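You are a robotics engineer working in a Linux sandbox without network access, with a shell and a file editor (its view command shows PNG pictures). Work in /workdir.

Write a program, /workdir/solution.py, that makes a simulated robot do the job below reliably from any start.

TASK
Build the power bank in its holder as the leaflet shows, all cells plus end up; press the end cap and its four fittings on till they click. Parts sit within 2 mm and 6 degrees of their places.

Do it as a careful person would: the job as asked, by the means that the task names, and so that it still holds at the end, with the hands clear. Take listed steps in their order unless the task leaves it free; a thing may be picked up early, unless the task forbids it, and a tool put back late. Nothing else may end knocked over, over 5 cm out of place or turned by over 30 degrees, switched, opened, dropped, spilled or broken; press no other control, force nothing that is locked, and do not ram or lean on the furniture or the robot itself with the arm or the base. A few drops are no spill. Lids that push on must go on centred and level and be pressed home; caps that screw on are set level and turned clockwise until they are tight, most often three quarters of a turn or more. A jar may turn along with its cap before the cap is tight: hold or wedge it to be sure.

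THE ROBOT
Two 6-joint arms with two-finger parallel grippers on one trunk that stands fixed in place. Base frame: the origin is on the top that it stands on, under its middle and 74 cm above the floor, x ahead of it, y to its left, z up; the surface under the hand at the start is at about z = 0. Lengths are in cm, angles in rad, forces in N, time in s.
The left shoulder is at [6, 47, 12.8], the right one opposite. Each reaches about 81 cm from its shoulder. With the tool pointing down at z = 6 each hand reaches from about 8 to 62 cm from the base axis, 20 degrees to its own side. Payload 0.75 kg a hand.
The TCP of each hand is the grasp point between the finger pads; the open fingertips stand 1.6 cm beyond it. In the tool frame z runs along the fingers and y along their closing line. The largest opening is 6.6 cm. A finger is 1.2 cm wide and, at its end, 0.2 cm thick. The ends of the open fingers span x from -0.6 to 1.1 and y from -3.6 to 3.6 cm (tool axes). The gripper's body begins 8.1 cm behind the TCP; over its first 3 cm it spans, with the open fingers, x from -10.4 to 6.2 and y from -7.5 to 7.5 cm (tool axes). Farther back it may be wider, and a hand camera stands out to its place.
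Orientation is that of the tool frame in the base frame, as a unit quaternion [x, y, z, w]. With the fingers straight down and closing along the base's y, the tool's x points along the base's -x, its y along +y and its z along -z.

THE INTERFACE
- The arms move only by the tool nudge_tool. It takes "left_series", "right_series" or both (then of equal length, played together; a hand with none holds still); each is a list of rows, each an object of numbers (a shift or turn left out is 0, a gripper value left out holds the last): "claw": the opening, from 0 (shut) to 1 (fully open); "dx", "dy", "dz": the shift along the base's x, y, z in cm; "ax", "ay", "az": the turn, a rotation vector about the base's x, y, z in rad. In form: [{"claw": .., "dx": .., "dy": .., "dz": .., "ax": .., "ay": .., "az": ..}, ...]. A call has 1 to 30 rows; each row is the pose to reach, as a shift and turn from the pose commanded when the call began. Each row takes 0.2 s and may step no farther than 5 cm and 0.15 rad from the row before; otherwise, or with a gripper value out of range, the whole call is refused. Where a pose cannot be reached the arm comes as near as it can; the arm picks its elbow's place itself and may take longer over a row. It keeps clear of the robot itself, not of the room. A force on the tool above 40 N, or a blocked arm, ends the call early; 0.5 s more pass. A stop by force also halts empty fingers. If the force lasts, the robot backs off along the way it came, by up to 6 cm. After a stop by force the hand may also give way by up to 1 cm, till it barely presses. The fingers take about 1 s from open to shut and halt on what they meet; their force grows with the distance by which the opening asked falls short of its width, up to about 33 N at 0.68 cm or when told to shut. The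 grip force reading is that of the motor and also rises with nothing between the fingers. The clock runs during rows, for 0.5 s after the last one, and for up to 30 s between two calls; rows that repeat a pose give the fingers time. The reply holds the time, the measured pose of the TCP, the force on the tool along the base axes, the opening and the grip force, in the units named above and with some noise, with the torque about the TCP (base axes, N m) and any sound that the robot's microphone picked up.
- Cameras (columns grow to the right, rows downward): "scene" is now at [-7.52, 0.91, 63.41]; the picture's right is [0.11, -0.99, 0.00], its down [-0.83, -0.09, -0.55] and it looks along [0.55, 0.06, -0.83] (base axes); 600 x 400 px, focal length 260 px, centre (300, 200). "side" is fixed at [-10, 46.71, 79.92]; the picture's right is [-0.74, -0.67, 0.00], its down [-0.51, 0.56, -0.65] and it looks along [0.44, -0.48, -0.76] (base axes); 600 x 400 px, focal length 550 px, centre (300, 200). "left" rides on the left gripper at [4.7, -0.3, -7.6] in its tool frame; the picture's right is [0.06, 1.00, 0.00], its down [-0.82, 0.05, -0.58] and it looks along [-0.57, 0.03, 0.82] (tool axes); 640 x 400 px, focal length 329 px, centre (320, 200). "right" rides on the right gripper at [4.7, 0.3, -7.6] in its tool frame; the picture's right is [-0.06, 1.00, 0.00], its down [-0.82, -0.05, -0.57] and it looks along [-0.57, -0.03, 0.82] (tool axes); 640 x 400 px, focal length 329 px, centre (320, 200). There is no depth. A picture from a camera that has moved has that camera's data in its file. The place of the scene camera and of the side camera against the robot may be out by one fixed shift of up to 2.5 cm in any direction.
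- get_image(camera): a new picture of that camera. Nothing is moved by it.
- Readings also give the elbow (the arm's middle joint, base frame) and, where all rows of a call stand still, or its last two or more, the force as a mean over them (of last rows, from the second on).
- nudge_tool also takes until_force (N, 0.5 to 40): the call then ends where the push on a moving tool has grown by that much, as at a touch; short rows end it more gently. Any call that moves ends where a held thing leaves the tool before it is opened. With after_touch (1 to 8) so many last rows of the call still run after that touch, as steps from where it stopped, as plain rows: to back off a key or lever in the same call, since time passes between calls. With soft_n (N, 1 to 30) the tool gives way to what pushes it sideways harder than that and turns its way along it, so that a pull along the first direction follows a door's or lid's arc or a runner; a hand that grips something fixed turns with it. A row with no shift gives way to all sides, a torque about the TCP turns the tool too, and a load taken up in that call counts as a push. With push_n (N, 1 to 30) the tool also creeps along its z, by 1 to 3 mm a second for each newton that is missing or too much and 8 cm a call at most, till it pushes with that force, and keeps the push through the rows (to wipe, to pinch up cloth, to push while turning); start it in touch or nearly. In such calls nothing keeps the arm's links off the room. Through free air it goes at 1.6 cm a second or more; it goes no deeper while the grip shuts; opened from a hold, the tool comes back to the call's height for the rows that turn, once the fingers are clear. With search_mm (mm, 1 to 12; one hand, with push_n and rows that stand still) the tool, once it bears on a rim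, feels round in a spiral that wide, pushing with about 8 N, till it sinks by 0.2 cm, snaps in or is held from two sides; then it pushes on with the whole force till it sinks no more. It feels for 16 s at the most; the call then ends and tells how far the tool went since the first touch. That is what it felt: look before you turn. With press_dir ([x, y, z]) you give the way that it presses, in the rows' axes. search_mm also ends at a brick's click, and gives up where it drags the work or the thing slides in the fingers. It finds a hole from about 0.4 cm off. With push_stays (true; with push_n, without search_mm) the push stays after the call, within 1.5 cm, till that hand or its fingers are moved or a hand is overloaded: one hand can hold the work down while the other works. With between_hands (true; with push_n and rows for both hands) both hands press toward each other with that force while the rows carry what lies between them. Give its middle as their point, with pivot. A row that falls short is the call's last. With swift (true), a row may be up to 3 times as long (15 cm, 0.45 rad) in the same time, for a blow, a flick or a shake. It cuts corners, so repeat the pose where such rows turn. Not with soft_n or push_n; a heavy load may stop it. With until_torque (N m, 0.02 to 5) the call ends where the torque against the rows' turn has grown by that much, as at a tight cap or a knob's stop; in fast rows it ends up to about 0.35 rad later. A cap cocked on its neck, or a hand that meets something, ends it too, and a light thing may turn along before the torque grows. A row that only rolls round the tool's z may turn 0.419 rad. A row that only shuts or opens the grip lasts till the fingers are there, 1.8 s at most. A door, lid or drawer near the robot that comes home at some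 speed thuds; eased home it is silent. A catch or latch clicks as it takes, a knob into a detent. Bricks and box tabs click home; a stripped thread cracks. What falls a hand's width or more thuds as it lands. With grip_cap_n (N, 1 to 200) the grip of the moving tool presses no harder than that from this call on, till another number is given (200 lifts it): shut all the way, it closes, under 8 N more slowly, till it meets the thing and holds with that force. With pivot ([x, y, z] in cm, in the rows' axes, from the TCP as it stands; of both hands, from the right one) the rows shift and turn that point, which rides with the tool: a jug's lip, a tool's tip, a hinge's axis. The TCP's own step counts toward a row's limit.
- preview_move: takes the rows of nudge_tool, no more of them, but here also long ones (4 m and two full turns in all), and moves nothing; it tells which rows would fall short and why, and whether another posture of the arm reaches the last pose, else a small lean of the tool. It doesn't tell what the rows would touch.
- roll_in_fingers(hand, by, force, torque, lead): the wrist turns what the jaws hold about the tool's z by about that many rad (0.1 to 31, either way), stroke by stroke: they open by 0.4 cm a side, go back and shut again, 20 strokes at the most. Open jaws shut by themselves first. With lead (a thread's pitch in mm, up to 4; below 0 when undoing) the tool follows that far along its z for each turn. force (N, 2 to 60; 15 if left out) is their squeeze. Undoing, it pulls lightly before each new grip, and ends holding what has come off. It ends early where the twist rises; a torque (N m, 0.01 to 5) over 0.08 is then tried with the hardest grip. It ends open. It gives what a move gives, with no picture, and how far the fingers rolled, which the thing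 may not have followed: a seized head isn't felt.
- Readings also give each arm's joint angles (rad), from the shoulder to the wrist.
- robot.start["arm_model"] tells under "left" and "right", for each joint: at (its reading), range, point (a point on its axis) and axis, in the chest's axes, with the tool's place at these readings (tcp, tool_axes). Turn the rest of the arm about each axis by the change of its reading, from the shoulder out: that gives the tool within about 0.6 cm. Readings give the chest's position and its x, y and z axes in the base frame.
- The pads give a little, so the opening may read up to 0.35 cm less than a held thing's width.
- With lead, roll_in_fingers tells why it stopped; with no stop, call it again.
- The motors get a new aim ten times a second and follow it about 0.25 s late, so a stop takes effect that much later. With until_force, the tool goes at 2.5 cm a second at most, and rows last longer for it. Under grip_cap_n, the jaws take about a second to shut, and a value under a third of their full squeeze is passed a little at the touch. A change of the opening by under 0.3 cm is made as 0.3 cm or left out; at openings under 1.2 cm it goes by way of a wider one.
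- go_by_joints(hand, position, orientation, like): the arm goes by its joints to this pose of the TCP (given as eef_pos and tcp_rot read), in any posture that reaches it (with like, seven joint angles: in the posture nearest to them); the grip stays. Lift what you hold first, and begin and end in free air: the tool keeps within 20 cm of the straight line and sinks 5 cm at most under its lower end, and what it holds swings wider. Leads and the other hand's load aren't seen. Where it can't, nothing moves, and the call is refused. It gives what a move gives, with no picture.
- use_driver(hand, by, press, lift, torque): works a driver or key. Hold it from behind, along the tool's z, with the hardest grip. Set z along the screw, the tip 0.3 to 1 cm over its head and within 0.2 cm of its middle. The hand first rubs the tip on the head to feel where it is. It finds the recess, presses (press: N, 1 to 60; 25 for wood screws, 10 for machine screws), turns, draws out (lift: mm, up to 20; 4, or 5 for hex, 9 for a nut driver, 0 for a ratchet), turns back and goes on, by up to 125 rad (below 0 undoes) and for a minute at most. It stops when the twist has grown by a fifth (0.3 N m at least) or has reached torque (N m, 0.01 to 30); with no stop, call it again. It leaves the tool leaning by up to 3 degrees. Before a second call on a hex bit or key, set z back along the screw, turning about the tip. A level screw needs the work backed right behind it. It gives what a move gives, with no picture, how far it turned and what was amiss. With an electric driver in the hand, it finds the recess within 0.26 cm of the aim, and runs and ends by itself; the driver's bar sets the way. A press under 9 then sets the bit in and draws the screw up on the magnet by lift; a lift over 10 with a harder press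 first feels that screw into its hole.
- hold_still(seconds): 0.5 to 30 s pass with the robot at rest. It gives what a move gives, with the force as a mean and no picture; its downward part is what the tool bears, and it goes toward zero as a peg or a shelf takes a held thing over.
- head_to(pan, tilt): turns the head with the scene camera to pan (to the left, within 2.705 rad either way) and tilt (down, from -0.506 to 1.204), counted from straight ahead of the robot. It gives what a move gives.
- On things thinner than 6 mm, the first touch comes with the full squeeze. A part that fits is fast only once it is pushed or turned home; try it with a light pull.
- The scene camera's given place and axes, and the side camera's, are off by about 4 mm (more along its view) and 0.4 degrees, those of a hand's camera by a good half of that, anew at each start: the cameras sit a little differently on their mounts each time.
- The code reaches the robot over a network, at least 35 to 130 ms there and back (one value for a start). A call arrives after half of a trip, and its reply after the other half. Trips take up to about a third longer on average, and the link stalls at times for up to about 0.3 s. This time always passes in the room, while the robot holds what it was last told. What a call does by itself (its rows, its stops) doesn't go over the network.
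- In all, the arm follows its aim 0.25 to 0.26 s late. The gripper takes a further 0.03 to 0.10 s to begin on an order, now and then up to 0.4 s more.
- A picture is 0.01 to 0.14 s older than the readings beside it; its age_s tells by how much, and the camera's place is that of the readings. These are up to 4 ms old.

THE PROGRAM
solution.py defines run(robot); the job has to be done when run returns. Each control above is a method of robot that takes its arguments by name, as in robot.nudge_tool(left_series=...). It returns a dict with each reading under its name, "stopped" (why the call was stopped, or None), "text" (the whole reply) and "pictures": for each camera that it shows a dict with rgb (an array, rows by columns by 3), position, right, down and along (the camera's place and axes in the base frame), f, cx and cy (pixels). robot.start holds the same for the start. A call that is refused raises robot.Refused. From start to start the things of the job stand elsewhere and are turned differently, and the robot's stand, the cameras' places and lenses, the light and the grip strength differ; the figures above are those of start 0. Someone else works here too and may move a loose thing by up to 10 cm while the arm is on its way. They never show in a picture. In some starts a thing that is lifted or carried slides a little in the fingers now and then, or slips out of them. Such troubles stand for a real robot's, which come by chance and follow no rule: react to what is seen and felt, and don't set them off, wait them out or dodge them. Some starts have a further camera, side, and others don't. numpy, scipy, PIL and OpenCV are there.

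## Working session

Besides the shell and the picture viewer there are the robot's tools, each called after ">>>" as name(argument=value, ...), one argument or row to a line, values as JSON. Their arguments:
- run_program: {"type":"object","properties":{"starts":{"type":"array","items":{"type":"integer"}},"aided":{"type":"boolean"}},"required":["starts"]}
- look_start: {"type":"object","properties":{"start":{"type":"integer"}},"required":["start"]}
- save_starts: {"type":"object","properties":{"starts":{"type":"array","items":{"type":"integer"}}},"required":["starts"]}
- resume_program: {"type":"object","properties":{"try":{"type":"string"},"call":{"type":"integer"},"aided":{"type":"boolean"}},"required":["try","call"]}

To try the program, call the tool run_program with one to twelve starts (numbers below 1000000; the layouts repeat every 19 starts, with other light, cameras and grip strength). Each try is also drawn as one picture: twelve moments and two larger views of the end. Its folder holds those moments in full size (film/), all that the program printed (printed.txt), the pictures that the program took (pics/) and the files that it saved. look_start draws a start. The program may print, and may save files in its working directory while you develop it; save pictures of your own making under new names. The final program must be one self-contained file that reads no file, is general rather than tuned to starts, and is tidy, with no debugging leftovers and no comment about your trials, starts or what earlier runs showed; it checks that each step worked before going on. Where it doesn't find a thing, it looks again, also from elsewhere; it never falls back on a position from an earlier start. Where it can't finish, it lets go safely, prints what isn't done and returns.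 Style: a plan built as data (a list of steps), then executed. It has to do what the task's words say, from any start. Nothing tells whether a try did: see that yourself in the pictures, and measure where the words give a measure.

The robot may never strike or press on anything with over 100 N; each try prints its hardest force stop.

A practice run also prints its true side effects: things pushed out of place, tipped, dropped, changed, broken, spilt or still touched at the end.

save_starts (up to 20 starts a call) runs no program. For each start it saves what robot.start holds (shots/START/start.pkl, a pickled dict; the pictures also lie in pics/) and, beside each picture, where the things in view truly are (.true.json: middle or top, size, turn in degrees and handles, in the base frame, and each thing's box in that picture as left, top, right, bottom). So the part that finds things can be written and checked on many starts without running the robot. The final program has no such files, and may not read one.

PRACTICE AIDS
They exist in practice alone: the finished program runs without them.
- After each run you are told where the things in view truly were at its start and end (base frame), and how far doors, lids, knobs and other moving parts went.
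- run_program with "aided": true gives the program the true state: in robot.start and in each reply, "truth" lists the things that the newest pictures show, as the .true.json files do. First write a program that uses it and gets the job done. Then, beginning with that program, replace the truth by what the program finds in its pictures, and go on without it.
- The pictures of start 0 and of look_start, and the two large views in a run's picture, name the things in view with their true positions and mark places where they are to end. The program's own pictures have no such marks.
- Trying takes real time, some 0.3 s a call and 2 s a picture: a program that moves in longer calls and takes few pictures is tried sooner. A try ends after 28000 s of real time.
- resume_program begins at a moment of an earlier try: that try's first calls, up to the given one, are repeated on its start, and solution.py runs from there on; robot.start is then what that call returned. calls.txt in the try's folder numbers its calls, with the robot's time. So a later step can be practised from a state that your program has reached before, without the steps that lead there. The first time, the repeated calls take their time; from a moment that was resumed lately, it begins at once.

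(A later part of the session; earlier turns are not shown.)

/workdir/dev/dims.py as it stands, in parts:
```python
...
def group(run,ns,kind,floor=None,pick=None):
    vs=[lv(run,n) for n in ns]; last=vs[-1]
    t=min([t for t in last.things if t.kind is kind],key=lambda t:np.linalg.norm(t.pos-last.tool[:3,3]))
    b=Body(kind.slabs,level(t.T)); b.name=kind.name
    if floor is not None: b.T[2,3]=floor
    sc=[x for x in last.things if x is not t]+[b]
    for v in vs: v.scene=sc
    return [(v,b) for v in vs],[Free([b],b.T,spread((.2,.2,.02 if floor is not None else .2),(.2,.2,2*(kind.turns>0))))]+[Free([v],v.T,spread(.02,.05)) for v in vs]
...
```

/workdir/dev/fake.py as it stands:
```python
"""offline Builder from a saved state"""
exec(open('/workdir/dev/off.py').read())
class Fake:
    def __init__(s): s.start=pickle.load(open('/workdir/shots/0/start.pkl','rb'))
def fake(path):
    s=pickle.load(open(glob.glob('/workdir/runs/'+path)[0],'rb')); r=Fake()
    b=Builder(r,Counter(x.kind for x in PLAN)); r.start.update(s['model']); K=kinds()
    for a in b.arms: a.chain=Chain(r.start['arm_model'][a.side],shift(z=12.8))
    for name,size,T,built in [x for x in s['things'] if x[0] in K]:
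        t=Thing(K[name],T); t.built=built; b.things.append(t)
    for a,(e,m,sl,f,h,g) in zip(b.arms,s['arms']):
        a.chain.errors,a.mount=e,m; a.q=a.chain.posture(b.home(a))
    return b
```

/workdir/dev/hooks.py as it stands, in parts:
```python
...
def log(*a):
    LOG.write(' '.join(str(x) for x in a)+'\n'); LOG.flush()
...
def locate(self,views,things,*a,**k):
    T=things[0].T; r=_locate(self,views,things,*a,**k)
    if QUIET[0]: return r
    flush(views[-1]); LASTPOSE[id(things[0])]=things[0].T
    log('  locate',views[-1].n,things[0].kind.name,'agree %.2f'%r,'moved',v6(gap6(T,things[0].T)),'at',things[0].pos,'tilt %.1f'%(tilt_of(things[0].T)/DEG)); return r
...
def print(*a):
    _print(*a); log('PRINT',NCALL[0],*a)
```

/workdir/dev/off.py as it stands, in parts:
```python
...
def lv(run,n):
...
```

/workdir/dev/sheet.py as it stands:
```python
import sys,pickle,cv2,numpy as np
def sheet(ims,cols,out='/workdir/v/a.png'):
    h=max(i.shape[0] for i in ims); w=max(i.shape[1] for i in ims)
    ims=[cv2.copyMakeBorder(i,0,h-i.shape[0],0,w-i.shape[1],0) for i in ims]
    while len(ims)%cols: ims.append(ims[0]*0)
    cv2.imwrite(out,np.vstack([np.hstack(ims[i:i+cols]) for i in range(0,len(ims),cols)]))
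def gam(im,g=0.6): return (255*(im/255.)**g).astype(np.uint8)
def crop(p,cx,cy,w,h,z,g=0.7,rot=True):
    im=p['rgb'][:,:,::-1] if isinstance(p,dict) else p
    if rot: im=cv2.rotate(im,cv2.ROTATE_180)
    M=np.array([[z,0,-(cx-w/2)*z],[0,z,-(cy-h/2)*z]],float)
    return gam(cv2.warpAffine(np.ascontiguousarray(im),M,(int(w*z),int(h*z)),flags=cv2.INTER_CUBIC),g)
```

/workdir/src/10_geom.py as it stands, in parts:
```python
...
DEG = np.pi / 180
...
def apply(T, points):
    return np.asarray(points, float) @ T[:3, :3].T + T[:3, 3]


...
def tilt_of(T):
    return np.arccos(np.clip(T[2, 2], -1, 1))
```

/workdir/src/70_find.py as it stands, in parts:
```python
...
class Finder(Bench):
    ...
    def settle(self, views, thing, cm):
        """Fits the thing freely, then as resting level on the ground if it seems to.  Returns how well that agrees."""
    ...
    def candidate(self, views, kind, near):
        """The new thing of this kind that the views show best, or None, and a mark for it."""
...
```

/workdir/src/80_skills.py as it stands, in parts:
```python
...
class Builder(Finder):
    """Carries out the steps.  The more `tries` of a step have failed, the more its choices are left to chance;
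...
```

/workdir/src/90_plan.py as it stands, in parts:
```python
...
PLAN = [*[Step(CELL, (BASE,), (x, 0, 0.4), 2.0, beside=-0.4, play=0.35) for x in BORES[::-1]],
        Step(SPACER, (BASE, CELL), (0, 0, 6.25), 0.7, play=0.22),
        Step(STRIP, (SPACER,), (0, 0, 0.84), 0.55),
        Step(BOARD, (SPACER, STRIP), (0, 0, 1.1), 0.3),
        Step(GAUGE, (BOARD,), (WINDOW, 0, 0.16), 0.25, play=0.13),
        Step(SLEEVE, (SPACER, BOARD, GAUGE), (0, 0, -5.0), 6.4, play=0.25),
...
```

>>> run_program(
  starts=[128,129,130,131,132,133,134],
)

```text
start 128: the program ran to its end; ended at 1419 s after 1221 calls; force stops 0; side effects: none; picture: runs/037_start128/film.png
truly, at the start (base frame, cm): purple cell middle [8.9, 17.9, 3.3], turned 133.0 degrees; purple cell middle [8.2, 9.2, 3.3], turned -173.0 degrees; purple cell middle [16.9, -4.8, 3.3], turned -132.0 degrees; purple cell middle [53.5, 32.1, 0.9], turned -89.0 degrees; purple cell middle [32.0, 16.0, 3.9], turned -90.0 degrees; purple cell middle [32.0, 11.8, 3.9], turned -90.0 degrees; orange cell spacer middle [31.6, 28.9, 1.0], turned 154.0 degrees; contact strip middle [45.8, 23.5, 1.1], turned -92.0 degrees; green charge board middle [39.8, 7.5, 1.4], turned -88.0 degrees; charge gauge middle [45.8, 7.5, 1.3], turned -90.0 degrees; blue aluminium sleeve middle [43.9, -18.8, 3.8], turned -92.0 degrees; white end cap middle [37.8, -21.5, 1.5], turned -90.0 degrees; rubber port cover middle [26.1, -19.6, 0.9], turned -25.0 degrees; rubber port cover middle [23.2, -4.7, 0.9], turned -110.0 degrees; red power button middle [27.8, -24.2, 0.9], turned -144.0 degrees; yellow torch lens middle [24.1, -10.4, 0.9], turned 149.0 degrees
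truly, at the end (base frame, cm): purple cell middle [30.3, -0.6, 4.7], turned 139.0 degrees; purple cell middle [30.3, -6.7, 4.7], turned 163.0 degrees; purple cell middle [30.3, -4.6, 4.7], turned -126.0 degrees; purple cell middle [30.3, 3.5, 4.7], turned 177.0 degrees; purple cell middle [30.3, -2.6, 4.7], turned -113.0 degrees; purple cell middle [30.3, 1.5, 4.7], turned -112.0 degrees; orange cell spacer middle [30.3, -1.6, 8.0], turned 90.0 degrees; contact strip middle [30.3, -1.6, 8.3], turned -90.0 degrees; green charge board middle [30.3, -1.6, 8.9], turned -90.0 degrees; charge gauge middle [30.4, -2.4, 8.9], turned -90.0 degrees; blue aluminium sleeve middle [30.3, -1.6, 6.0], turned -90.0 degrees; white end cap middle [30.3, -1.6, 9.9], turned -90.0 degrees; rubber port cover middle [30.3, 2.8, 10.5], turned 90.0 degrees; rubber port cover middle [30.3, 0.4, 10.5], turned -91.0 degrees; red power button middle [30.3, -4.9, 10.5], turned -102.0 degrees; yellow torch lens middle [30.3, -6.6, 10.5], turned -172.0 degrees
the port cover is not where it was; trying again
the port cover has slipped in the fingers; trying again
The power bank is built.

start 129: the program ran to its end; ended at 1144 s after 992 calls; force stops 0; side effects: none; picture: runs/037_start129/film.png
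truly, at the start (base frame, cm): purple cell middle [22.3, 22.7, 3.6], turned 161.0 degrees; purple cell middle [17.6, 15.9, 0.9], turned 92.0 degrees; purple cell middle [22.4, -2.4, 3.6], turned -174.0 degrees; purple cell middle [49.7, 23.7, 3.6], turned 166.0 degrees; purple cell middle [32.0, 16.0, 3.9], turned -90.0 degrees; purple cell middle [32.0, 11.8, 3.9], turned -90.0 degrees; orange cell spacer middle [37.0, 27.3, 1.0], turned 167.0 degrees; contact strip middle [45.8, 23.5, 1.1], turned -92.0 degrees; green charge board middle [39.8, 7.5, 1.4], turned -88.0 degrees; charge gauge middle [45.8, 7.5, 1.3], turned -90.0 degrees; blue aluminium sleeve middle [47.3, -15.3, 3.8], turned -108.0 degrees; white end cap middle [37.8, -21.5, 1.5], turned -90.0 degrees; rubber port cover middle [14.9, -1.1, 0.6], turned 118.0 degrees; rubber port cover middle [12.9, -19.8, 0.6], turned -120.0 degrees; red power button middle [27.9, -17.6, 0.9], turned 136.0 degrees; yellow torch lens middle [23.9, -8.6, 0.9], turned -115.0 degrees
truly, at the end (base frame, cm): purple cell middle [30.3, -2.6, 4.7], turned 137.0 degrees; purple cell middle [30.3, 3.6, 4.7], turned -149.0 degrees; purple cell middle [30.3, -6.7, 4.7], turned -167.0 degrees; purple cell middle [30.3, 1.5, 4.7], turned 113.0 degrees; purple cell middle [30.3, -0.6, 4.7], turned -115.0 degrees; purple cell middle [30.3, -4.6, 4.7], turned -113.0 degrees; orange cell spacer middle [30.3, -1.6, 8.0], turned 90.0 degrees; contact strip middle [30.3, -1.6, 8.3], turned -90.0 degrees; green charge board middle [30.3, -1.6, 8.9], turned -90.0 degrees; charge gauge middle [30.3, -2.4, 8.9], turned -90.0 degrees; blue aluminium sleeve middle [30.3, -1.6, 6.0], turned -90.0 degrees; white end cap middle [30.3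, -1.5, 9.9], turned -90.0 degrees; rubber port cover middle [30.3, 2.9, 10.5], turned 90.0 degrees; rubber port cover middle [30.3, 0.5, 10.5], turned -91.0 degrees; red power button middle [30.3, -4.8, 10.5], turned 143.0 degrees; yellow torch lens middle [30.3, -6.5, 10.5], turned -52.0 degrees
The power bank is built.

start 130: the program ran to its end; ended at 1288 s after 1064 calls; force stops 0; side effects: none; picture: runs/037_start130/film.png
truly, at the start (base frame, cm): purple cell middle [26.6, 20.2, 3.9], turned -90.0 degrees; purple cell middle [12.4, 17.5, 3.3], turned 155.0 degrees; purple cell middle [22.5, 4.4, 3.6], turned -107.0 degrees; purple cell middle [53.6, 27.2, 0.9], turned -89.0 degrees; purple cell middle [32.0, 16.0, 3.9], turned -90.0 degrees; purple cell middle [32.0, 11.8, 3.9], turned -90.0 degrees; orange cell spacer middle [32.8, 26.9, 1.0], turned 179.0 degrees; contact strip middle [45.8, 23.5, 1.1], turned -92.0 degrees; green charge board middle [39.8, 7.5, 1.4], turned -88.0 degrees; charge gauge middle [45.8, 7.5, 1.3], turned -90.0 degrees; blue aluminium sleeve middle [45.3, -21.5, 3.8], turned -92.0 degrees; white end cap middle [37.8, -21.5, 1.5], turned -90.0 degrees; rubber port cover middle [24.4, -25.2, 0.9], turned 84.0 degrees; rubber port cover middle [24.2, -21.1, 0.9], turned 133.0 degrees; red power button middle [20.9, -8.1, 0.6], turned -28.0 degrees; yellow torch lens middle [19.2, 5.7, 0.6], turned 110.0 degrees
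truly, at the end (base frame, cm): purple cell middle [30.3, -2.5, 4.7], turned -112.0 degrees; purple cell middle [30.3, 1.5, 4.7], turned 161.0 degrees; purple cell middle [30.3, -6.7, 4.7], turned -101.0 degrees; purple cell middle [30.3, 3.6, 4.7], turned 70.0 degrees; purple cell middle [30.3, -0.5, 4.7], turned -115.0 degrees; purple cell middle [30.3, -4.6, 4.7], turned -114.0 degrees; orange cell spacer middle [30.3, -1.5, 8.0], turned 90.0 degrees; contact strip middle [30.3, -1.5, 8.3], turned -90.0 degrees; green charge board middle [30.3, -1.5, 8.9], turned -90.0 degrees; charge gauge middle [30.3, -2.2, 8.9], turned -89.0 degrees; blue aluminium sleeve middle [30.3, -1.5, 6.0], turned -90.0 degrees; white end cap middle [30.3, -1.5, 9.9], turned -90.0 degrees; rubber port cover middle [30.3, 2.9, 10.5], turned 91.0 degrees; rubber port cover middle [30.3, 0.5, 10.5], turned 91.0 degrees; red power button middle [30.3, -4.8, 10.5], turned 8.0 degrees; yellow torch lens middle [30.3, -6.5, 10.5], turned 116.0 degrees
the board has slipped in the fingers; trying again
The power bank is built.

start 131: the program ran to its end; ended at 1072 s after 956 calls; force stops 0; side effects: none; picture: runs/037_start131/film.png
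truly, at the start (base frame, cm): purple cell middle [10.9, 21.5, 3.3], turned 100.0 degrees; purple cell middle [5.7, 11.3, 3.3], turned -149.0 degrees; purple cell middle [13.9, -4.5, 3.6], turned -110.0 degrees; purple cell middle [17.4, 29.7, 3.6], turned -156.0 degrees; purple cell middle [22.0, 16.0, 3.9], turned -90.0 degrees; purple cell middle [22.0, 11.8, 3.9], turned -90.0 degrees; orange cell spacer middle [27.2, 24.5, 1.0], turned 83.0 degrees; contact strip middle [35.8, 23.5, 1.1], turned -92.0 degrees; green charge board middle [29.8, 7.5, 1.4], turned -88.0 degrees; charge gauge middle [35.8, 7.5, 1.3], turned -90.0 degrees; blue aluminium sleeve middle [35.3, -21.5, 3.8], turned -92.0 degrees; white end cap middle [27.8, -21.5, 1.5], turned -90.0 degrees; rubber port cover middle [11.9, -19.8, 0.9], turned 138.0 degrees; rubber port cover middle [12.1, -15.0, 0.9], turned 137.0 degrees; power bank base middle [20.3, -1.5, 2.3], turned -90.0 degrees; teal parts mat middle [25.8, -1.5, 0.5], turned -90.0 degrees
truly, at the end (base frame, cm): purple cell middle [20.3, 1.5, 4.7], turned 168.0 degrees; purple cell middle [20.3, -4.6, 4.7], turned -143.0 degrees; purple cell middle [20.3, -6.7, 4.7], turned -104.0 degrees; purple cell middle [20.3, 3.5, 4.7], turned -89.0 degrees; purple cell middle [20.3, -2.6, 4.7], turned -111.0 degrees; purple cell middle [20.3, -0.5, 4.7], turned -112.0 degrees; orange cell spacer middle [20.3, -1.6, 8.0], turned 91.0 degrees; contact strip middle [20.3, -1.6, 8.3], turned -89.0 degrees; green charge board middle [20.3, -1.6, 8.9], turned -90.0 degrees; charge gauge middle [20.3, -2.4, 8.9], turned -89.0 degrees; blue aluminium sleeve middle [20.3, -1.5, 6.0], turned -89.0 degrees; white end cap middle [20.3, -1.5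, 9.9], turned -89.0 degrees; rubber port cover middle [20.3, 0.5, 10.5], turned 91.0 degrees; rubber port cover middle [20.2, 2.9, 10.5], turned 91.0 degrees; red power button middle [20.3, -4.8, 10.5], turned -70.0 degrees; yellow torch lens middle [20.3, -6.5, 10.5], turned 13.0 degrees
The power bank is built.

start 132: the program ran to its end; ended at 1337 s after 1087 calls; force stops 0; side effects: none; picture: runs/037_start132/film.png
truly, at the start (base frame, cm): purple cell middle [22.5, 20.5, 3.6], turned -54.0 degrees; purple cell middle [12.7, 14.3, 3.3], turned 128.0 degrees; purple cell middle [17.1, -0.3, 3.3], turned 57.0 degrees; purple cell middle [47.6, 32.0, 3.6], turned -130.0 degrees; purple cell middle [32.0, 16.0, 3.9], turned -90.0 degrees; purple cell middle [32.0, 11.8, 3.9], turned -90.0 degrees; orange cell spacer middle [41.3, 29.6, 1.0], turned 80.0 degrees; contact strip middle [45.8, 23.5, 1.1], turned -92.0 degrees; green charge board middle [39.8, 7.5, 1.4], turned -88.0 degrees; charge gauge middle [45.8, 7.5, 1.3], turned -90.0 degrees; blue aluminium sleeve middle [49.0, -9.7, 3.8], turned 90.0 degrees; white end cap middle [37.8, -21.5, 1.5], turned -90.0 degrees; rubber port cover middle [20.9, -10.8, 0.6], turned -94.0 degrees; rubber port cover middle [22.1, 3.2, 0.9], turned -94.0 degrees; red power button middle [15.9, 6.9, 0.6], turned 95.0 degrees; yellow torch lens middle [12.3, -1.0, 0.6], turned -127.0 degrees
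truly, at the end (base frame, cm): purple cell middle [30.3, 3.5, 4.7], turned -77.0 degrees; purple cell middle [30.3, -0.6, 4.7], turned 134.0 degrees; purple cell middle [30.3, -6.7, 4.7], turned 63.0 degrees; purple cell middle [30.3, -4.6, 4.7], turned 176.0 degrees; purple cell middle [30.3, -2.6, 4.7], turned -113.0 degrees; purple cell middle [30.3, 1.5, 4.7], turned -111.0 degrees; orange cell spacer middle [30.3, -1.6, 8.0], turned 90.0 degrees; contact strip middle [30.3, -1.6, 8.3], turned -90.0 degrees; green charge board middle [30.3, -1.6, 8.9], turned -90.0 degrees; charge gauge middle [30.2, -2.4, 8.9], turned -90.0 degrees; blue aluminium sleeve middle [30.3, -1.5, 6.0], turned 90.0 degrees; white end cap middle [30.3, -1.5, 9.9], turned -90.0 degrees; rubber port cover middle [30.3, 2.9, 10.5], turned -90.0 degrees; rubber port cover middle [30.3, 0.5, 10.5], turned -90.0 degrees; red power button middle [30.3, -4.8, 10.5], turned 101.0 degrees; yellow torch lens middle [30.3, -6.5, 10.5], turned -151.0 degrees
The power bank is built.

start 133: the program ran to its end; ended at 1388 s after 1173 calls; force stops 0; side effects: none; picture: runs/037_start133/film.png
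truly, at the start (base frame, cm): purple cell middle [17.3, 20.2, 0.9], turned 93.0 degrees; purple cell middle [6.2, 8.7, 3.3], turned -2.0 degrees; purple cell middle [22.1, 12.0, 3.6], turned 53.0 degrees; purple cell middle [53.1, 27.0, 0.9], turned -90.0 degrees; purple cell middle [32.0, 16.0, 3.9], turned -90.0 degrees; purple cell middle [32.0, 11.8, 3.9], turned -90.0 degrees; orange cell spacer middle [33.1, 31.6, 1.0], turned -105.0 degrees; contact strip middle [45.8, 23.5, 1.1], turned -92.0 degrees; green charge board middle [39.8, 7.5, 1.4], turned -88.0 degrees; charge gauge middle [45.8, 7.5, 1.3], turned -90.0 degrees; blue aluminium sleeve middle [42.8, -7.0, 3.8], turned -66.0 degrees; white end cap middle [37.8, -21.5, 1.5], turned -90.0 degrees; rubber port cover middle [20.4, 4.5, 0.9], turned -1.0 degrees; rubber port cover middle [17.5, -0.7, 0.6], turned -4.0 degrees; red power button middle [27.9, -20.4, 0.9], turned -126.0 degrees; yellow torch lens middle [23.5, -3.5, 0.9], turned -32.0 degrees
truly, at the end (base frame, cm): purple cell middle [30.3, 3.5, 4.7], turned -129.0 degrees; purple cell middle [30.3, -0.6, 4.7], turned 4.0 degrees; purple cell middle [30.3, -2.6, 4.7], turned 59.0 degrees; purple cell middle [30.3, 1.5, 4.7], turned -162.0 degrees; purple cell middle [30.3, -4.7, 4.7], turned -116.0 degrees; purple cell middle [30.3, -6.7, 4.7], turned -114.0 degrees; orange cell spacer middle [30.3, -1.6, 8.0], turned -90.0 degrees; contact strip middle [30.3, -1.7, 8.3], turned -90.0 degrees; green charge board middle [30.3, -1.6, 8.9], turned -90.0 degrees; charge gauge middle [30.3, -2.4, 8.9], turned -90.0 degrees; blue aluminium sleeve middle [30.3, -1.6, 6.0], turned -89.0 degrees; white end cap middle [30.3, -1.6, 9.9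], turned -89.0 degrees; rubber port cover middle [30.3, 0.4, 10.5], turned 91.0 degrees; rubber port cover middle [30.2, 2.8, 10.5], turned 91.0 degrees; red power button middle [30.3, -4.9, 10.5], turned -90.0 degrees; yellow torch lens middle [30.3, -6.6, 10.5], turned 62.0 degrees
The power bank is built.

start 134: the program ran to its end; ended at 1451 s after 1241 calls; force stops 0; side effects: none; picture: runs/037_start134/film.png
truly, at the start (base frame, cm): purple cell middle [14.9, 21.8, 3.3], turned 129.0 degrees; purple cell middle [18.1, 19.8, 0.9], turned 99.0 degrees; purple cell middle [26.6, 16.8, 3.9], turned -90.0 degrees; purple cell middle [43.8, 41.5, 0.9], turned -4.0 degrees; purple cell middle [32.0, 21.0, 3.9], turned -90.0 degrees; purple cell middle [32.0, 16.8, 3.9], turned -90.0 degrees; orange cell spacer middle [33.5, 37.1, 1.0], turned -36.0 degrees; contact strip middle [45.8, 28.5, 1.1], turned -92.0 degrees; green charge board middle [39.8, 12.5, 1.4], turned -88.0 degrees; charge gauge middle [45.8, 12.5, 1.3], turned -90.0 degrees; blue aluminium sleeve middle [44.6, -12.7, 3.8], turned -115.0 degrees; white end cap middle [37.8, -16.5, 1.5], turned -90.0 degrees; rubber port cover middle [22.0, -9.3, 0.9], turned -102.0 degrees; rubber port cover middle [26.3, -17.3, 0.9], turned 107.0 degrees; red power button middle [20.8, -17.8, 0.6], turned -90.0 degrees; yellow torch lens middle [21.1, 9.7, 0.6], turned -138.0 degrees
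truly, at the end (base frame, cm): purple cell middle [30.3, 4.5, 4.7], turned 168.0 degrees; purple cell middle [30.3, 6.6, 4.7], turned 114.0 degrees; purple cell middle [30.3, -1.7, 4.7], turned -113.0 degrees; purple cell middle [30.3, 8.6, 4.7], turned -147.0 degrees; purple cell middle [30.3, 2.5, 4.7], turned -111.0 degrees; purple cell middle [30.3, 0.4, 4.7], turned -117.0 degrees; orange cell spacer middle [30.3, 3.5, 8.0], turned -90.0 degrees; contact strip middle [30.3, 3.5, 8.3], turned -90.0 degrees; green charge board middle [30.3, 3.5, 8.9], turned -90.0 degrees; charge gauge middle [30.3, 2.7, 8.9], turned -90.0 degrees; blue aluminium sleeve middle [30.2, 3.5, 6.0], turned -90.0 degrees; white end cap middle [30.3, 3.5, 9.9], turned -90.0 degrees; rubber port cover middle [30.3, 7.9, 10.5], turned -89.0 degrees; rubber port cover middle [30.3, 5.5, 10.5], turned 90.0 degrees; red power button middle [30.3, 0.2, 10.5], turned -83.0 degrees; yellow torch lens middle [30.3, -1.5, 10.5], turned -162.0 degrees
the right arm has no free way; trying again
the port cover is not where it was; trying again
The power bank is built.
```

```bash
cd /workdir; for s in 128 130 134; do echo "=== $s"; grep -v "creep\|locate\|stops so far" runs/037_start$s/log.txt | grep -B9 -A12 "trying again" | cut -c1-150; done | head -130
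```

```text
=== 128
  grip 887 True agree 0.84 moved [-0.  -0.1  0.1] mm [ 0.  -0.1 -0. ] deg w 1.02
  SINK 898 from [0.1 0.3 7.9] mm [ 0.5 -0.1 -0.1] deg rests 0.06 owed 0.36 now [0.4 0.9 0.6] mm [ 0.9 -0.4 -0.3] deg
   call 900 {} {'heard': 'snap'} F [2.8, 5.2, 18.0]
  PRESS 2 steps, clicked True [-0.4 -0.4 -0.9] mm [-0.   0.  -0.2] deg
  jaws [-0.1 -0.9 -1.6] mm [-0.4  0.1  0.1] deg w 2.0
RESULT yellow lens True [-0.1 -0.   0.1] mm [ 0.4 -0.2  0.1] deg
SAVED s13.pkl call 908
STEP 14 port cover 908 time 982 cpu 88
 PICK 908 port cover right [23.64 -4.06  0.82] tilt 0 gap 1.4 tool z [ 0.24 -0.09 -0.97]
PRINT 912 the port cover is not where it was; trying again
EXAMINE [23.62 -4.13  1.  ] right [915, 917]
OVERVIEW 919
EXAMINE [ 26.46 -11.12   1.  ] right [921, 923]
  FOUND port cover [ 26.65 -11.21   0.83] z 0.83 tilt 90 yaw -77 ['0.48', '0.99']
SEARCHED time 1007 cpu 94
SAVED f923.pkl call 923
 PICK 923 port cover right [ 26.61 -18.63   0.8 ] tilt 90 gap 1.4 tool z [ 0.  0. -1.]
  jaws [ 0.8 -0.7 -0.1] mm [ 0. -0. -0.] deg w 1.52
  grip 938 True agree 0.52 moved [-2.6 -0.   3.8] mm [ 0.  -5.8 -0.1] deg w 1.52
  tips in part [1.6  0.56]
 SETDOWN 938 port cover [ 14. -12.   0.]
  grip 940 True agree 0.65 moved [0.  0.  0.2] mm [ 0.  -0.9 -0.1] deg w 1.52
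--
  grip 974 True agree 0.37 moved [-0.9 -0.   1.6] mm [-0.   6.9  0.1] deg w 1.52
  tips in part [0.47 1.29]
 SETDOWN 974 port cover [ 14. -12.   0.]
  grip 977 False agree 0.16 moved [-0. -0. -0.] mm [0. 0. 0.] deg w 1.52
  SINK 995 from [ 3.1 -2.2 21.9] mm [-0.3 -0.7 -0.6] deg rests -0.14 owed 0.28 now [ 0.2  2.  -1.4] mm [ 0.1 -1.1 -0.3] deg
  jaws [ 0.5 -2.8 -1.6] mm [-0.8  0.2 -0.6] deg w 3.33
 PICK 998 port cover left [ 14.03 -11.81   0.53] tilt 0 gap 1.4 tool z [ 0.11 -0.18 -0.98]
  jaws [-0.8 -0.1  0.9] mm [-0.2  0.2 -0. ] deg w 0.45
  grip 1015 False agree 0.28 moved [ 0. -0.  0.] mm [0. 0. 0.] deg w 0.45
PRINT 1015 the port cover has slipped in the fingers; trying again
 SETDOWN 1016 port cover [14. 12.  0.]
  grip 1018 False agree 0.29 moved [ 0. -0.  0.] mm [0. 0. 0.] deg w 0.45
  SINK 1031 from [-2.   0.3 21.4] mm [-0.   0.3  0.2] deg rests -0.01 owed 0.19 now [ 0.2 -0.4 -0.1] mm [-0.3  0.6  0.1] deg
  jaws [ 0.1  0.5 -1.1] mm [0.2 0.  0.1] deg w 2.55
EXAMINE [14.03 11.96  1.  ] left [1037, 1039]
  FOUND port cover [14.05 12.53  0.62] z 0.41 tilt 66 yaw -166 ['0.91', '0.94']
SEARCHED time 1115 cpu 106
SAVED f1039.pkl call 1039
 PICK 1039 port cover left [14.05 12.53  0.62] tilt 66 gap 1.4 tool z [-0.12  0.48 -0.87]
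  jaws [-0.3  0.1  0.2] mm [0.1 0.1 0.1] deg w 1.52
  grip 1054 True agree 1.00 moved [ 0. -0. -0.] mm [ 0.  -0.2 -0. ] deg w 1.52
  tips in part [0.27 0.87]
=== 130
  SINK 576 from [ 0.2 -0.5  9.1] mm [-0.2 -0.3  0.3] deg rests 0.07 owed 0.51 now [ 0.6 -0.9  0.7] mm [-0.6 -0.5  0.3] deg
  jaws [-0.5 -0.   0.1] mm [0.1 0.2 0.1] deg w 1.91
RESULT contact strip True [-0.1 -0.2  0.1] mm [-1.8  0.4  0. ] deg
SAVED s7.pkl call 583
STEP 8 board 583 time 627 cpu 73
 PICK 583 board left [39.67  7.17  1.47] tilt 0 gap 1.4 tool z [ 0.   -0.11 -0.99]
  jaws [-0.  -0.1  0.1] mm [-0.  0. -0.] deg w 1.91
   call 597 {} {'stopped': 'stopped in row 7 (left hand): the held thing left the tool; the commanded pose is now the measured one', 'stopped in row 7
  grip 598 False agree 0.13 moved [-0. -0.  0.] mm [0. 0. 0.] deg w 0.0
PRINT 598 the board has slipped in the fingers; trying again
EXAMINE [39.47  7.35  1.  ] left [601, 603]
  FOUND board [39.45  7.32  1.47] z 1.07 tilt 0 yaw -90 ['0.58', '0.95']
SEARCHED time 652 cpu 75
SAVED f603.pkl call 603
 PICK 603 board left [39.45  7.32  1.47] tilt 0 gap 1.4 tool z [ 0.   -0.1  -0.99]
  jaws [0.  0.1 0. ] mm [ 0. -0.  0.] deg w 1.91
  grip 624 True agree 0.87 moved [0.2 0.1 0.6] mm [-0.7 -0.5 -0.3] deg w 1.91
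  tips in part [-0.13 -0.04]
  grip 626 True agree 0.84 moved [ 0.1 -0.  -0.1] mm [ 0.2  0.1 -0. ] deg w 1.91
  grip 628 True agree 0.86 moved [-0.1  0.   0.2] mm [ 0.3 -0.2  0. ] deg w 1.91
  grip 631 True agree 0.89 moved [ 0. -0. -0.] mm [-0.2  0.   0. ] deg w 1.91
  UNUSED 631
=== 134
RESULT gauge True [0.4 0.1 0.4] mm [ 0.5  0.7 -0.3] deg
SAVED s9.pkl call 755
STEP 10 sleeve 755 time 774 cpu 75
 PICK 755 sleeve right [ 45.6  -11.93   3.83] tilt 0 gap 1.4 tool z [ 0.07  0.16 -0.98]
  jaws [ 0.2  0.  -0. ] mm [-0. -0. -0.] deg w 2.82
  grip 771 True agree 0.91 moved [-0.3  0.  -0.1] mm [ 0.1 -0.  -0.1] deg w 2.82
  tips in part [4.95 5.13]
  grip 773 True agree 0.89 moved [-0.1 -0.   0. ] mm [ 0. -0. -0.] deg w 2.82
  grip 775 True agree 0.85 moved [ 0.1  0.  -0. ] mm [-0.  0.  0.] deg w 2.82
PRINT 775 the right arm has no free way; trying again
 SETDOWN 776 sleeve [  8. -15.   0.]
  grip 778 True agree 0.89 moved [0.1 0.  0.1] mm [-0.1 -0.1  0. ] deg w 2.82
  SINK 785 from [0.4 0.3 5.5] mm [ 0.3 -0.1  0.2] deg rests -0.03 owed 0.21 now [ 0.3  0.9 -0.3] mm [ 0.6 -0.1  0.3] deg
  jaws [-0.2 -0.1 -0.8] mm [-0.1  0.1  0. ] deg w 4.53
 PICK 789 sleeve left [  8.03 -14.91   3.55] tilt 0 gap 1.4 tool z [-0.02 -0.31 -0.95]
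  jaws [-0.2 -0.8  0. ] mm [-0.2 -0.1  0. ] deg w 2.82
  grip 806 True agree 0.87 moved [-0.   0.  -0.1] mm [ 0. -0.  0.] deg w 2.82
  tips in part [5.23 5.55]
  grip 808 True agree 0.88 moved [ 0.6 -0.1  5.7] mm [ 0.1  0.7 -0.2] deg w 2.82
  grip 810 True agree 0.89 moved [0.2 0.2 0.3] mm [ 0.2 -0.4  0.3] deg w 2.82
  grip 813 True agree 0.95 moved [ 0.3 -0.1  0.2] mm [ 0.  -0.4 -0.1] deg w 2.82
  SINK 839 from [-0.1  0.2 66.8] mm [ 0.  -0.2  0.2] deg rests 0.05 owed 0.44 now [-0.1 -1.3  0.5] mm [-0.6  0.2 -0. ] deg
--
 PICK 1062 port cover right [ 27.38 -16.78   0.85] tilt 0 gap 1.4 tool z [-0.  0. -1.]
  jaws [ 0.4 -0.4  0. ] mm [-0.1 -0.1  0.3] deg w 0.84
  grip 1078 True agree 0.46 moved [-0.4 -0.  -0.6] mm [ 0.  -1.5 -0. ] deg w 0.84
  tips in part [0.46 0.42]
 SETDOWN 1078 port cover [14. -3.  0.]
  grip 1080 True agree 0.46 moved [-0.  0. -0.] mm [-0. -0.  0.] deg w 0.84
  SINK 1089 from [1.2 2.8 6.4] mm [ 0.4 -0.2 -0. ] deg rests -0.20 owed 0.30 now [ 0.4  0.3 -2. ] mm [ 0.6 -0.2  0.2] deg
  jaws [-0.3 -1.  -0.8] mm [-0.2  0.1 -0. ] deg w 2.55
 PICK 1092 port cover left [14.03 -2.95  0.52] tilt 0 gap 1.4 tool z [-0. -0. -1.]
PRINT 1100 the port cover is not where it was; trying again
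EXAMINE [14.01 -3.03  1.  ] right [1104, 1106]
  FOUND port cover [ 9.19 -1.65  0.5 ] z 0.50 tilt 90 yaw -153 ['0.96', '0.97']
SEARCHED time 1163 cpu 105
SAVED f1106.pkl call 1106
 PICK 1106 port cover left [ 9.19 -1.65  0.5 ] tilt 90 gap 1.4 tool z [-0.12  0.23 -0.97]
  jaws [0.1 0.1 0. ] mm [ 0.  -0.   0.2] deg w 1.53
  grip 1124 True agree 0.89 moved [ 0.2 -0.   0.2] mm [ 0.   2.1 -0. ] deg w 1.5
  tips in part [1.45 0.42]
 SETDOWN 1124 port cover [14. 12.  0.]
  grip 1126 True agree 0.93 moved [0. 0. 0.] mm [-0.   0.1  0. ] deg w 1.5
  SINK 1133 from [ 0.1 -0.4  6. ] mm [-1.1 -0.   0.2] deg rests 0.02 owed 0.21 now [-0.2  0.1  0.2] mm [-1.   0.1  0.3] deg
  jaws [-0.3 -0.7  0.1] mm [-0.3 -0.2 -0.1] deg w 3.3
```

```bash
cd /workdir && grep "FOUND port" runs/037_start128/log.txt | head -3; grep -v "creep\|stops so far" runs/037_start128/log.txt | awk '/STEP 14/{p=1} p' | cut -c1-150 | head -52; grep -B3 "FOUND port" runs/037_start128/log.txt | grep EXAMINE | head -3
```

```text
  FOUND port cover [ 26.61 -18.63   0.8 ] z 0.80 tilt 90 yaw -13 ['0.85', '1.00']
  FOUND port cover [23.64 -4.06  0.82] z 0.30 tilt 0 yaw -111 ['0.84', '0.96']
  FOUND port cover [ 26.65 -11.21   0.83] z 0.83 tilt 90 yaw -77 ['0.48', '0.99']
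STEP 14 port cover 908 time 982 cpu 88
 PICK 908 port cover right [23.64 -4.06  0.82] tilt 0 gap 1.4 tool z [ 0.24 -0.09 -0.97]
  locate 910 port cover agree 1.00 moved [-0.3 -0.7 -0.4] mm [-0.1  0.   1.7] deg at [23.61 -4.13  0.26] tilt 0.1
  locate 912 port cover agree 0.55 moved [-0.2  0.1 -0.4] mm [-0.1  0.1  0. ] deg at [23.6  -4.12  0.22] tilt 0.2
  locate 912 port cover agree 0.55 moved [-0.5  0.2 -1.2] mm [-1.4  1.3  0.4] deg at [23.55 -4.1   0.1 ] tilt 2.0
  locate 912 port cover agree 0.56 moved [-0.   0.  -0.2] mm [-0.  0.  0.] deg at [23.62 -4.13  0.28] tilt 0.0
PRINT 912 the port cover is not where it was; trying again
EXAMINE [23.62 -4.13  1.  ] right [915, 917]
  locate 917 mat agree 0.69 moved [ 2.1 -3.1  0. ] mm [-0.   0.  -0.1] deg at [36.25 -1.17  0.3 ] tilt 0.0
OVERVIEW 919
EXAMINE [ 26.46 -11.12   1.  ] right [921, 923]
  locate 923 mat agree 0.85 moved [-2. -0.  0.] mm [-0.   0.   0.1] deg at [36.04 -1.18  0.3 ] tilt 0.0
  FOUND port cover [ 26.65 -11.21   0.83] z 0.83 tilt 90 yaw -77 ['0.48', '0.99']
SEARCHED time 1007 cpu 94
SAVED f923.pkl call 923
 PICK 923 port cover right [ 26.61 -18.63   0.8 ] tilt 90 gap 1.4 tool z [ 0.  0. -1.]
  locate 925 port cover agree 0.64 moved [ 0.3 -2.9 -0.2] mm [-0.   0.1 -6.2] deg at [ 26.75 -18.41   0.78] tilt 89.9
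  locate 927 port cover agree 0.52 moved [0.9 0.3 0.6] mm [-0.   0.1 -3. ] deg at [ 26.85 -18.39   0.84] tilt 89.9
  locate 927 port cover agree 0.61 moved [-0.  -0.3  0.4] mm [-1.6  1.8 -0.9] deg at [ 26.84 -18.41   0.89] tilt 87.7
  locate 927 port cover agree 0.57 moved [-0.2 -0.2  0.3] mm [-0.   0.  -0.1] deg at [ 26.87 -18.38   0.82] tilt 90.0
  locate 930 port cover agree 0.67 moved [-0.4 -0.7  0.3] mm [-0.   0.  -0.2] deg at [ 26.83 -18.45   0.84] tilt 90.0
  jaws [ 0.8 -0.7 -0.1] mm [ 0. -0. -0.] deg w 1.52
  grip 938 True agree 0.52 moved [-2.6 -0.   3.8] mm [ 0.  -5.8 -0.1] deg w 1.52
  tips in part [1.6  0.56]
 SETDOWN 938 port cover [ 14. -12.   0.]
  grip 940 True agree 0.65 moved [0.  0.  0.2] mm [ 0.  -0.9 -0.1] deg w 1.52
  SINK 949 from [-0.1  0.5  5.7] mm [ 1.5 -1.  -0.1] deg rests -0.29 owed 0.30 now [-0.2 -0.3 -2.9] mm [ 2.1 -1.2 -0.1] deg
  jaws [-1.6  1.7  0.1] mm [ 0.3  0.2 -0.1] deg w 3.25
 PICK 952 port cover right [ 13.98 -12.03   0.49] tilt 90 gap 1.4 tool z [ 0.6   0.38 -0.71]
  locate 955 port cover agree 0.62 moved [-2.9 -1.9 -0.1] mm [-0.  -0.   1.4] deg at [ 14.14 -11.93   0.48] tilt 90.0
  locate 957 port cover agree 0.61 moved [-0.3  0.2  0.5] mm [-0.  -0.  -0.6] deg at [ 14.11 -11.92   0.53] tilt 90.0
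  locate 957 port cover agree 0.58 moved [0.4 0.2 1. ] mm [ 0.2 -2.4  0.2] deg at [ 14.14 -11.9    0.63] tilt 92.1
  locate 957 port cover agree 0.60 moved [-0.  -0.2  0.2] mm [-0.  -0.  -0.2] deg at [ 14.1  -11.92   0.51] tilt 90.0
  locate 960 port cover agree 0.59 moved [0.3 0.7 0.3] mm [ 0.  -0.  -0.5] deg at [ 14.13 -11.85   0.54] tilt 90.0
  jaws [-0.1  0.2  0.2] mm [-0.  0.  0.] deg w 1.52
  grip 974 True agree 0.37 moved [-0.9 -0.   1.6] mm [-0.   6.9  0.1] deg w 1.52
  tips in part [0.47 1.29]
 SETDOWN 974 port cover [ 14. -12.   0.]
  grip 977 False agree 0.16 moved [-0. -0. -0.] mm [0. 0. 0.] deg w 1.52
  SINK 995 from [ 3.1 -2.2 21.9] mm [-0.3 -0.7 -0.6] deg rests -0.14 owed 0.28 now [ 0.2  2.  -1.4] mm [ 0.1 -1.1 -0.3] deg
  jaws [ 0.5 -2.8 -1.6] mm [-0.8  0.2 -0.6] deg w 3.33
 PICK 998 port cover left [ 14.03 -11.81   0.53] tilt 0 gap 1.4 tool z [ 0.11 -0.18 -0.98]
  locate 1002 port cover agree 0.70 moved [ 0.5 -1.8  0. ] mm [0.  0.1 1. ] deg at [ 14.08 -11.99   0.  ] tilt 0.1
  locate 1004 port cover agree 0.65 moved [-0.   0.2 -0. ] mm [0.  0.  1.4] deg at [ 14.08 -11.96  -0.  ] tilt 0.1
  locate 1004 port cover agree 0.66 moved [-0.1 -0.  -0. ] mm [0.3 1.1 0. ] deg at [ 14.07 -11.97  -0.  ] tilt 1.3
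  locate 1004 port cover agree 0.65 moved [ 0.  0. -0.] mm [0.  0.  0.1] deg at [ 14.08 -11.96  -0.  ] tilt 0.0
  locate 1007 port cover agree 0.58 moved [-0.3 -0.1  0. ] mm [ 0.  -0.   0.2] deg at [ 14.05 -11.97   0.  ] tilt 0.0
  jaws [-0.8 -0.1  0.9] mm [-0.2  0.2 -0. ] deg w 0.45
  grip 1015 False agree 0.28 moved [ 0. -0.  0.] mm [0. 0. 0.] deg w 0.45
PRINT 1015 the port cover has slipped in the fingers; trying again
 SETDOWN 1016 port cover [14. 12.  0.]
  grip 1018 False agree 0.29 moved [ 0. -0.  0.] mm [0. 0. 0.] deg w 0.45
EXAMINE [ 28.61 -23.85   1.  ] right [55, 57]
EXAMINE [19.82 -4.75  1.  ] right [63, 65]
EXAMINE [ 26.46 -11.12   1.  ] right [921, 923]
```

```bash
cd /workdir && cat dev/off.py dev/an45.py | head -70
```

```text
"""offline helpers: exec the src files, load stored views"""
import glob,pickle,sys
sys.path.insert(0,'/workdir/dev')
for _f in sorted(glob.glob('/workdir/src/*.py')): exec(compile(open(_f).read(),_f,'exec'))
from sheet import sheet,crop
np.set_printoptions(precision=2,suppress=True,linewidth=200)
def kinds(): return {k.name:k for k in globals().values() if isinstance(k,Kind)}
def lv(run,n):
    d=pickle.load(open(sorted(glob.glob('/workdir/runs/%s*/v%04d.pkl'%(run,n)),key=len)[0],'rb'))
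    rgb=cv2.imdecode(d['png'],1); v=View(dict(rgb=rgb,f=d['f'],cx=rgb.shape[1]/2,cy=rgb.shape[0]/2,right=EX,down=EY,along=EZ,position=(0,0,0)),d['T'])
    if d['side']!='scene': v.hand=Fingers(v,d['mount'],d['width'])
    K=kinds(); th=[]
    for name,size,T,built in d['things']:
        t=Thing(K.get(name) or Kind(name,size,[]),T); t.built=built; th.append(t)
    v.things=th; v.held=None if d['held'] is None else th[d['held']]; v.tool=d['tool']; v.n=n; v.d=d
    return v
def numbers(run): return sorted(int(f[-8:-4]) for f in glob.glob('/workdir/runs/%s*/v*.pkl'%run))
def v6(g): return '%s mm %s deg'%(np.round(g[:3]*10,1),np.round(g[3:]/DEG,1))
def overlay(view,edges,z=2,rot=True,g=.7):
    im=(np.clip(view.rgb[:,:,::-1],0,1)**g*255).astype(np.uint8); im=cv2.resize(im,None,fx=z,fy=z,interpolation=cv2.INTER_CUBIC)
    for e in edges:
        if not len(e): continue
        e.measure(2.0); uv=e.project()[0]; err=e.misfit()[0]
        for p,r,s in zip(uv,err,e.sure):
            q=(p+.5)*z-.5
            cv2.circle(im,(int(q[0]*16),int(q[1]*16)),16,(0,255,0) if s>0 and abs(r)<.6 else (0,255,255) if s>0 and abs(r)<1.2 else (0,0,255),-1,cv2.LINE_AA,4)
    return cv2.rotate(im,cv2.ROTATE_180) if rot else im
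def around(view,im,point,w,h,z=2,rot=True):
    u,v=(view.project(point)+.5)*z
    if rot: u,v=im.shape[1]-u,im.shape[0]-v
    return cv2.getRectSubPix(im,(w,h),(float(u),float(v)))
"""gauge against cover on stored examinations"""
exec(open('/workdir/dev/fake.py').read())
import re
runs=sorted(glob.glob('/workdir/runs/02[89]_*')+glob.glob('/workdir/runs/031_*'))[int(sys.argv[1])::2]
for run in runs:
    name=run.split('/')[-1]; out=[]
    for l in open(run+'/log.txt'):
        if l.startswith('EXAMINE'):
            a,b_=re.findall(r'\[(.*?)\]',l); ns=eval(b_)
        m=re.match(r'  FOUND (gauge|port cover) \[(.*?)\]',l)
        if m:
            P=np.array(list(map(float,m.group(2).split()))); views=[lv(name,n) for n in ns]; b=Builder(Fake(),Counter(x.kind for x in PLAN))
            b.things=[t for t in views[-1].things if t.kind.name!='what may stand there']
            r=[b.candidate(views,k,np.r_[P[:2],1]) for k in (GAUGE,COVER)]
            out.append('%s %s'%(m.group(1)[0],'/'.join('%.2f%s'%(mk,'' if np.linalg.norm(t.middle-P)<1 else '*') if t else '-' for t,mk in r)))
    print(name,out,flush=True)
```

```bash
cd /workdir && cat > dev/an46.py <<'EOF'
"""rival poses for tumbling parts in the close views of each pick"""
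exec(open('/workdir/dev/fake.py').read())
import re,time
runs=sorted(glob.glob('/workdir/runs/02[89]_*')+glob.glob('/workdir/runs/031_*')+glob.glob('/workdir/runs/037_*'))[int(sys.argv[1])::3]
for run in runs:
    name=run.split('/')[-1]; L=[l for l in open(run+'/log.txt') if 'creep' not in l]
    for i,l in enumerate(L):
        m=re.match(r' PICK (\d+) (port cover|red button|yellow lens) \w+ \[(.*?)\] tilt (\d+)',l)
        if not m: continue
        ns=[int(x.split()[1]) for x in L[i+1:i+3] if x.startswith('  locate')]
        if len(ns)<2: continue
        after=next((x for x in L[i+1:i+12] if x.startswith(('  grip','PRINT'))),'').strip()[:34]
        P=np.array(list(map(float,m.group(3).split()))); views=[lv(name,n) for n in ns]; b=Builder(Fake(),Counter(x.kind for x in PLAN))
        b.things=[t for t in views[-1].things if t.kind.name!='what may stand there']
        th=min([t for t in b.things if t.kind.name==m.group(2)],key=lambda t:np.linalg.norm(t.middle-P))
        b.locate(views,[th],(0.5,0.5,0.1),(1,1,6)); a=b.settle(views,th,0.2)
        if a>0.9: print(name,m.group(1),m.group(2),'tilt',m.group(4),'a %.2f'%a,'|',after,flush=True); continue
        b.things.remove(th); t0=time.process_time(); r,mk=b.candidate(views,th.kind,th.middle); dt=time.process_time()-t0
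        s='none'
        if r:
            ra=b.settle(views,r,0.2); A,B=apply(th.T,th.kind.corners),apply(r.T,th.kind.corners)
            s='rival %.2f mark %.2f tilt %.0f apart %.2f'%(ra,mk,tilt_of(r.T)/DEG,np.linalg.norm(A[:,None]-B,axis=2).min(1).max())
        print(name,m.group(1),m.group(2),'tilt',m.group(4),'a %.2f'%a,s,'%.1fs'%dt,'|',after,flush=True)
EOF
nproc; for k in 0 1 2; do OMP_NUM_THREADS=1 OPENBLAS_NUM_THREADS=1 python3 dev/an46.py $k > /tmp/an46_$k.txt 2>&1 & done; wait; cat /tmp/an46_?.txt | wc -l; cat /tmp/an46_?.txt | grep "rival\|none" | sort | cut -c1-150
```

```text
2
204
028_start76 1619 port cover tilt 79 a 0.68 rival 1.01 mark 1.45 tilt 90 apart 0.34 2.6s | PRINT 1624 the port cover is not w
028_start89 1078 port cover tilt 68 a 0.86 rival 0.94 mark 1.35 tilt 54 apart 0.21 7.1s | grip 1093 True agree 1.00 moved [-
028_start92 834 yellow lens tilt 0 a 0.90 rival 0.86 mark 1.42 tilt 0 apart 0.00 1.9s | grip 849 True agree 0.84 moved [-0
028_start94 770 yellow lens tilt 0 a 0.88 rival 0.87 mark 1.39 tilt 0 apart 0.00 2.0s | PRINT 777 the yellow lens is not w
029_start101 950 port cover tilt 0 a 0.68 rival 1.03 mark 1.42 tilt 180 apart 0.56 3.3s | PRINT 954 the port cover is not wh
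029_start103 1779 port cover tilt 1 a 0.52 none 0.1s | PRINT 1783 the port cover is not w
029_start105 874 yellow lens tilt 0 a 0.90 rival 0.90 mark 1.43 tilt 0 apart 0.00 2.1s | grip 889 True agree 0.69 moved [0.
029_start108 827 yellow lens tilt 0 a 0.86 rival 0.86 mark 1.38 tilt 0 apart 0.00 2.0s | grip 842 True agree 0.79 moved [ 0
029_start108 918 port cover tilt 63 a 0.85 rival 0.75 mark 1.21 tilt 90 apart 0.34 7.0s | grip 951 True agree 0.92 moved [ 0
029_start115 994 port cover tilt 0 a 0.56 rival 0.89 mark 1.33 tilt 96 apart 0.51 3.8s | PRINT 999 the port cover is not wh
037_start128 908 port cover tilt 0 a 0.59 none 3.8s | PRINT 912 the port cover is not wh
037_start128 923 port cover tilt 90 a 0.60 rival 0.98 mark 1.45 tilt 0 apart 0.38 2.6s | grip 938 True agree 0.52 moved [-2
037_start128 952 port cover tilt 90 a 0.63 rival 0.93 mark 1.44 tilt 0 apart 0.39 4.1s | grip 974 True agree 0.37 moved [-0
037_start128 998 port cover tilt 0 a 0.68 rival 0.97 mark 1.39 tilt 90 apart 0.43 3.7s | grip 1015 False agree 0.28 moved [
037_start131 796 yellow lens tilt 0 a 0.89 rival 0.92 mark 1.38 tilt 0 apart 0.00 1.2s | grip 811 True agree 0.94 moved [-0
037_start132 900 yellow lens tilt 0 a 0.89 rival 0.89 mark 1.39 tilt 0 apart 0.00 1.9s | grip 921 True agree 0.76 moved [ 0
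```

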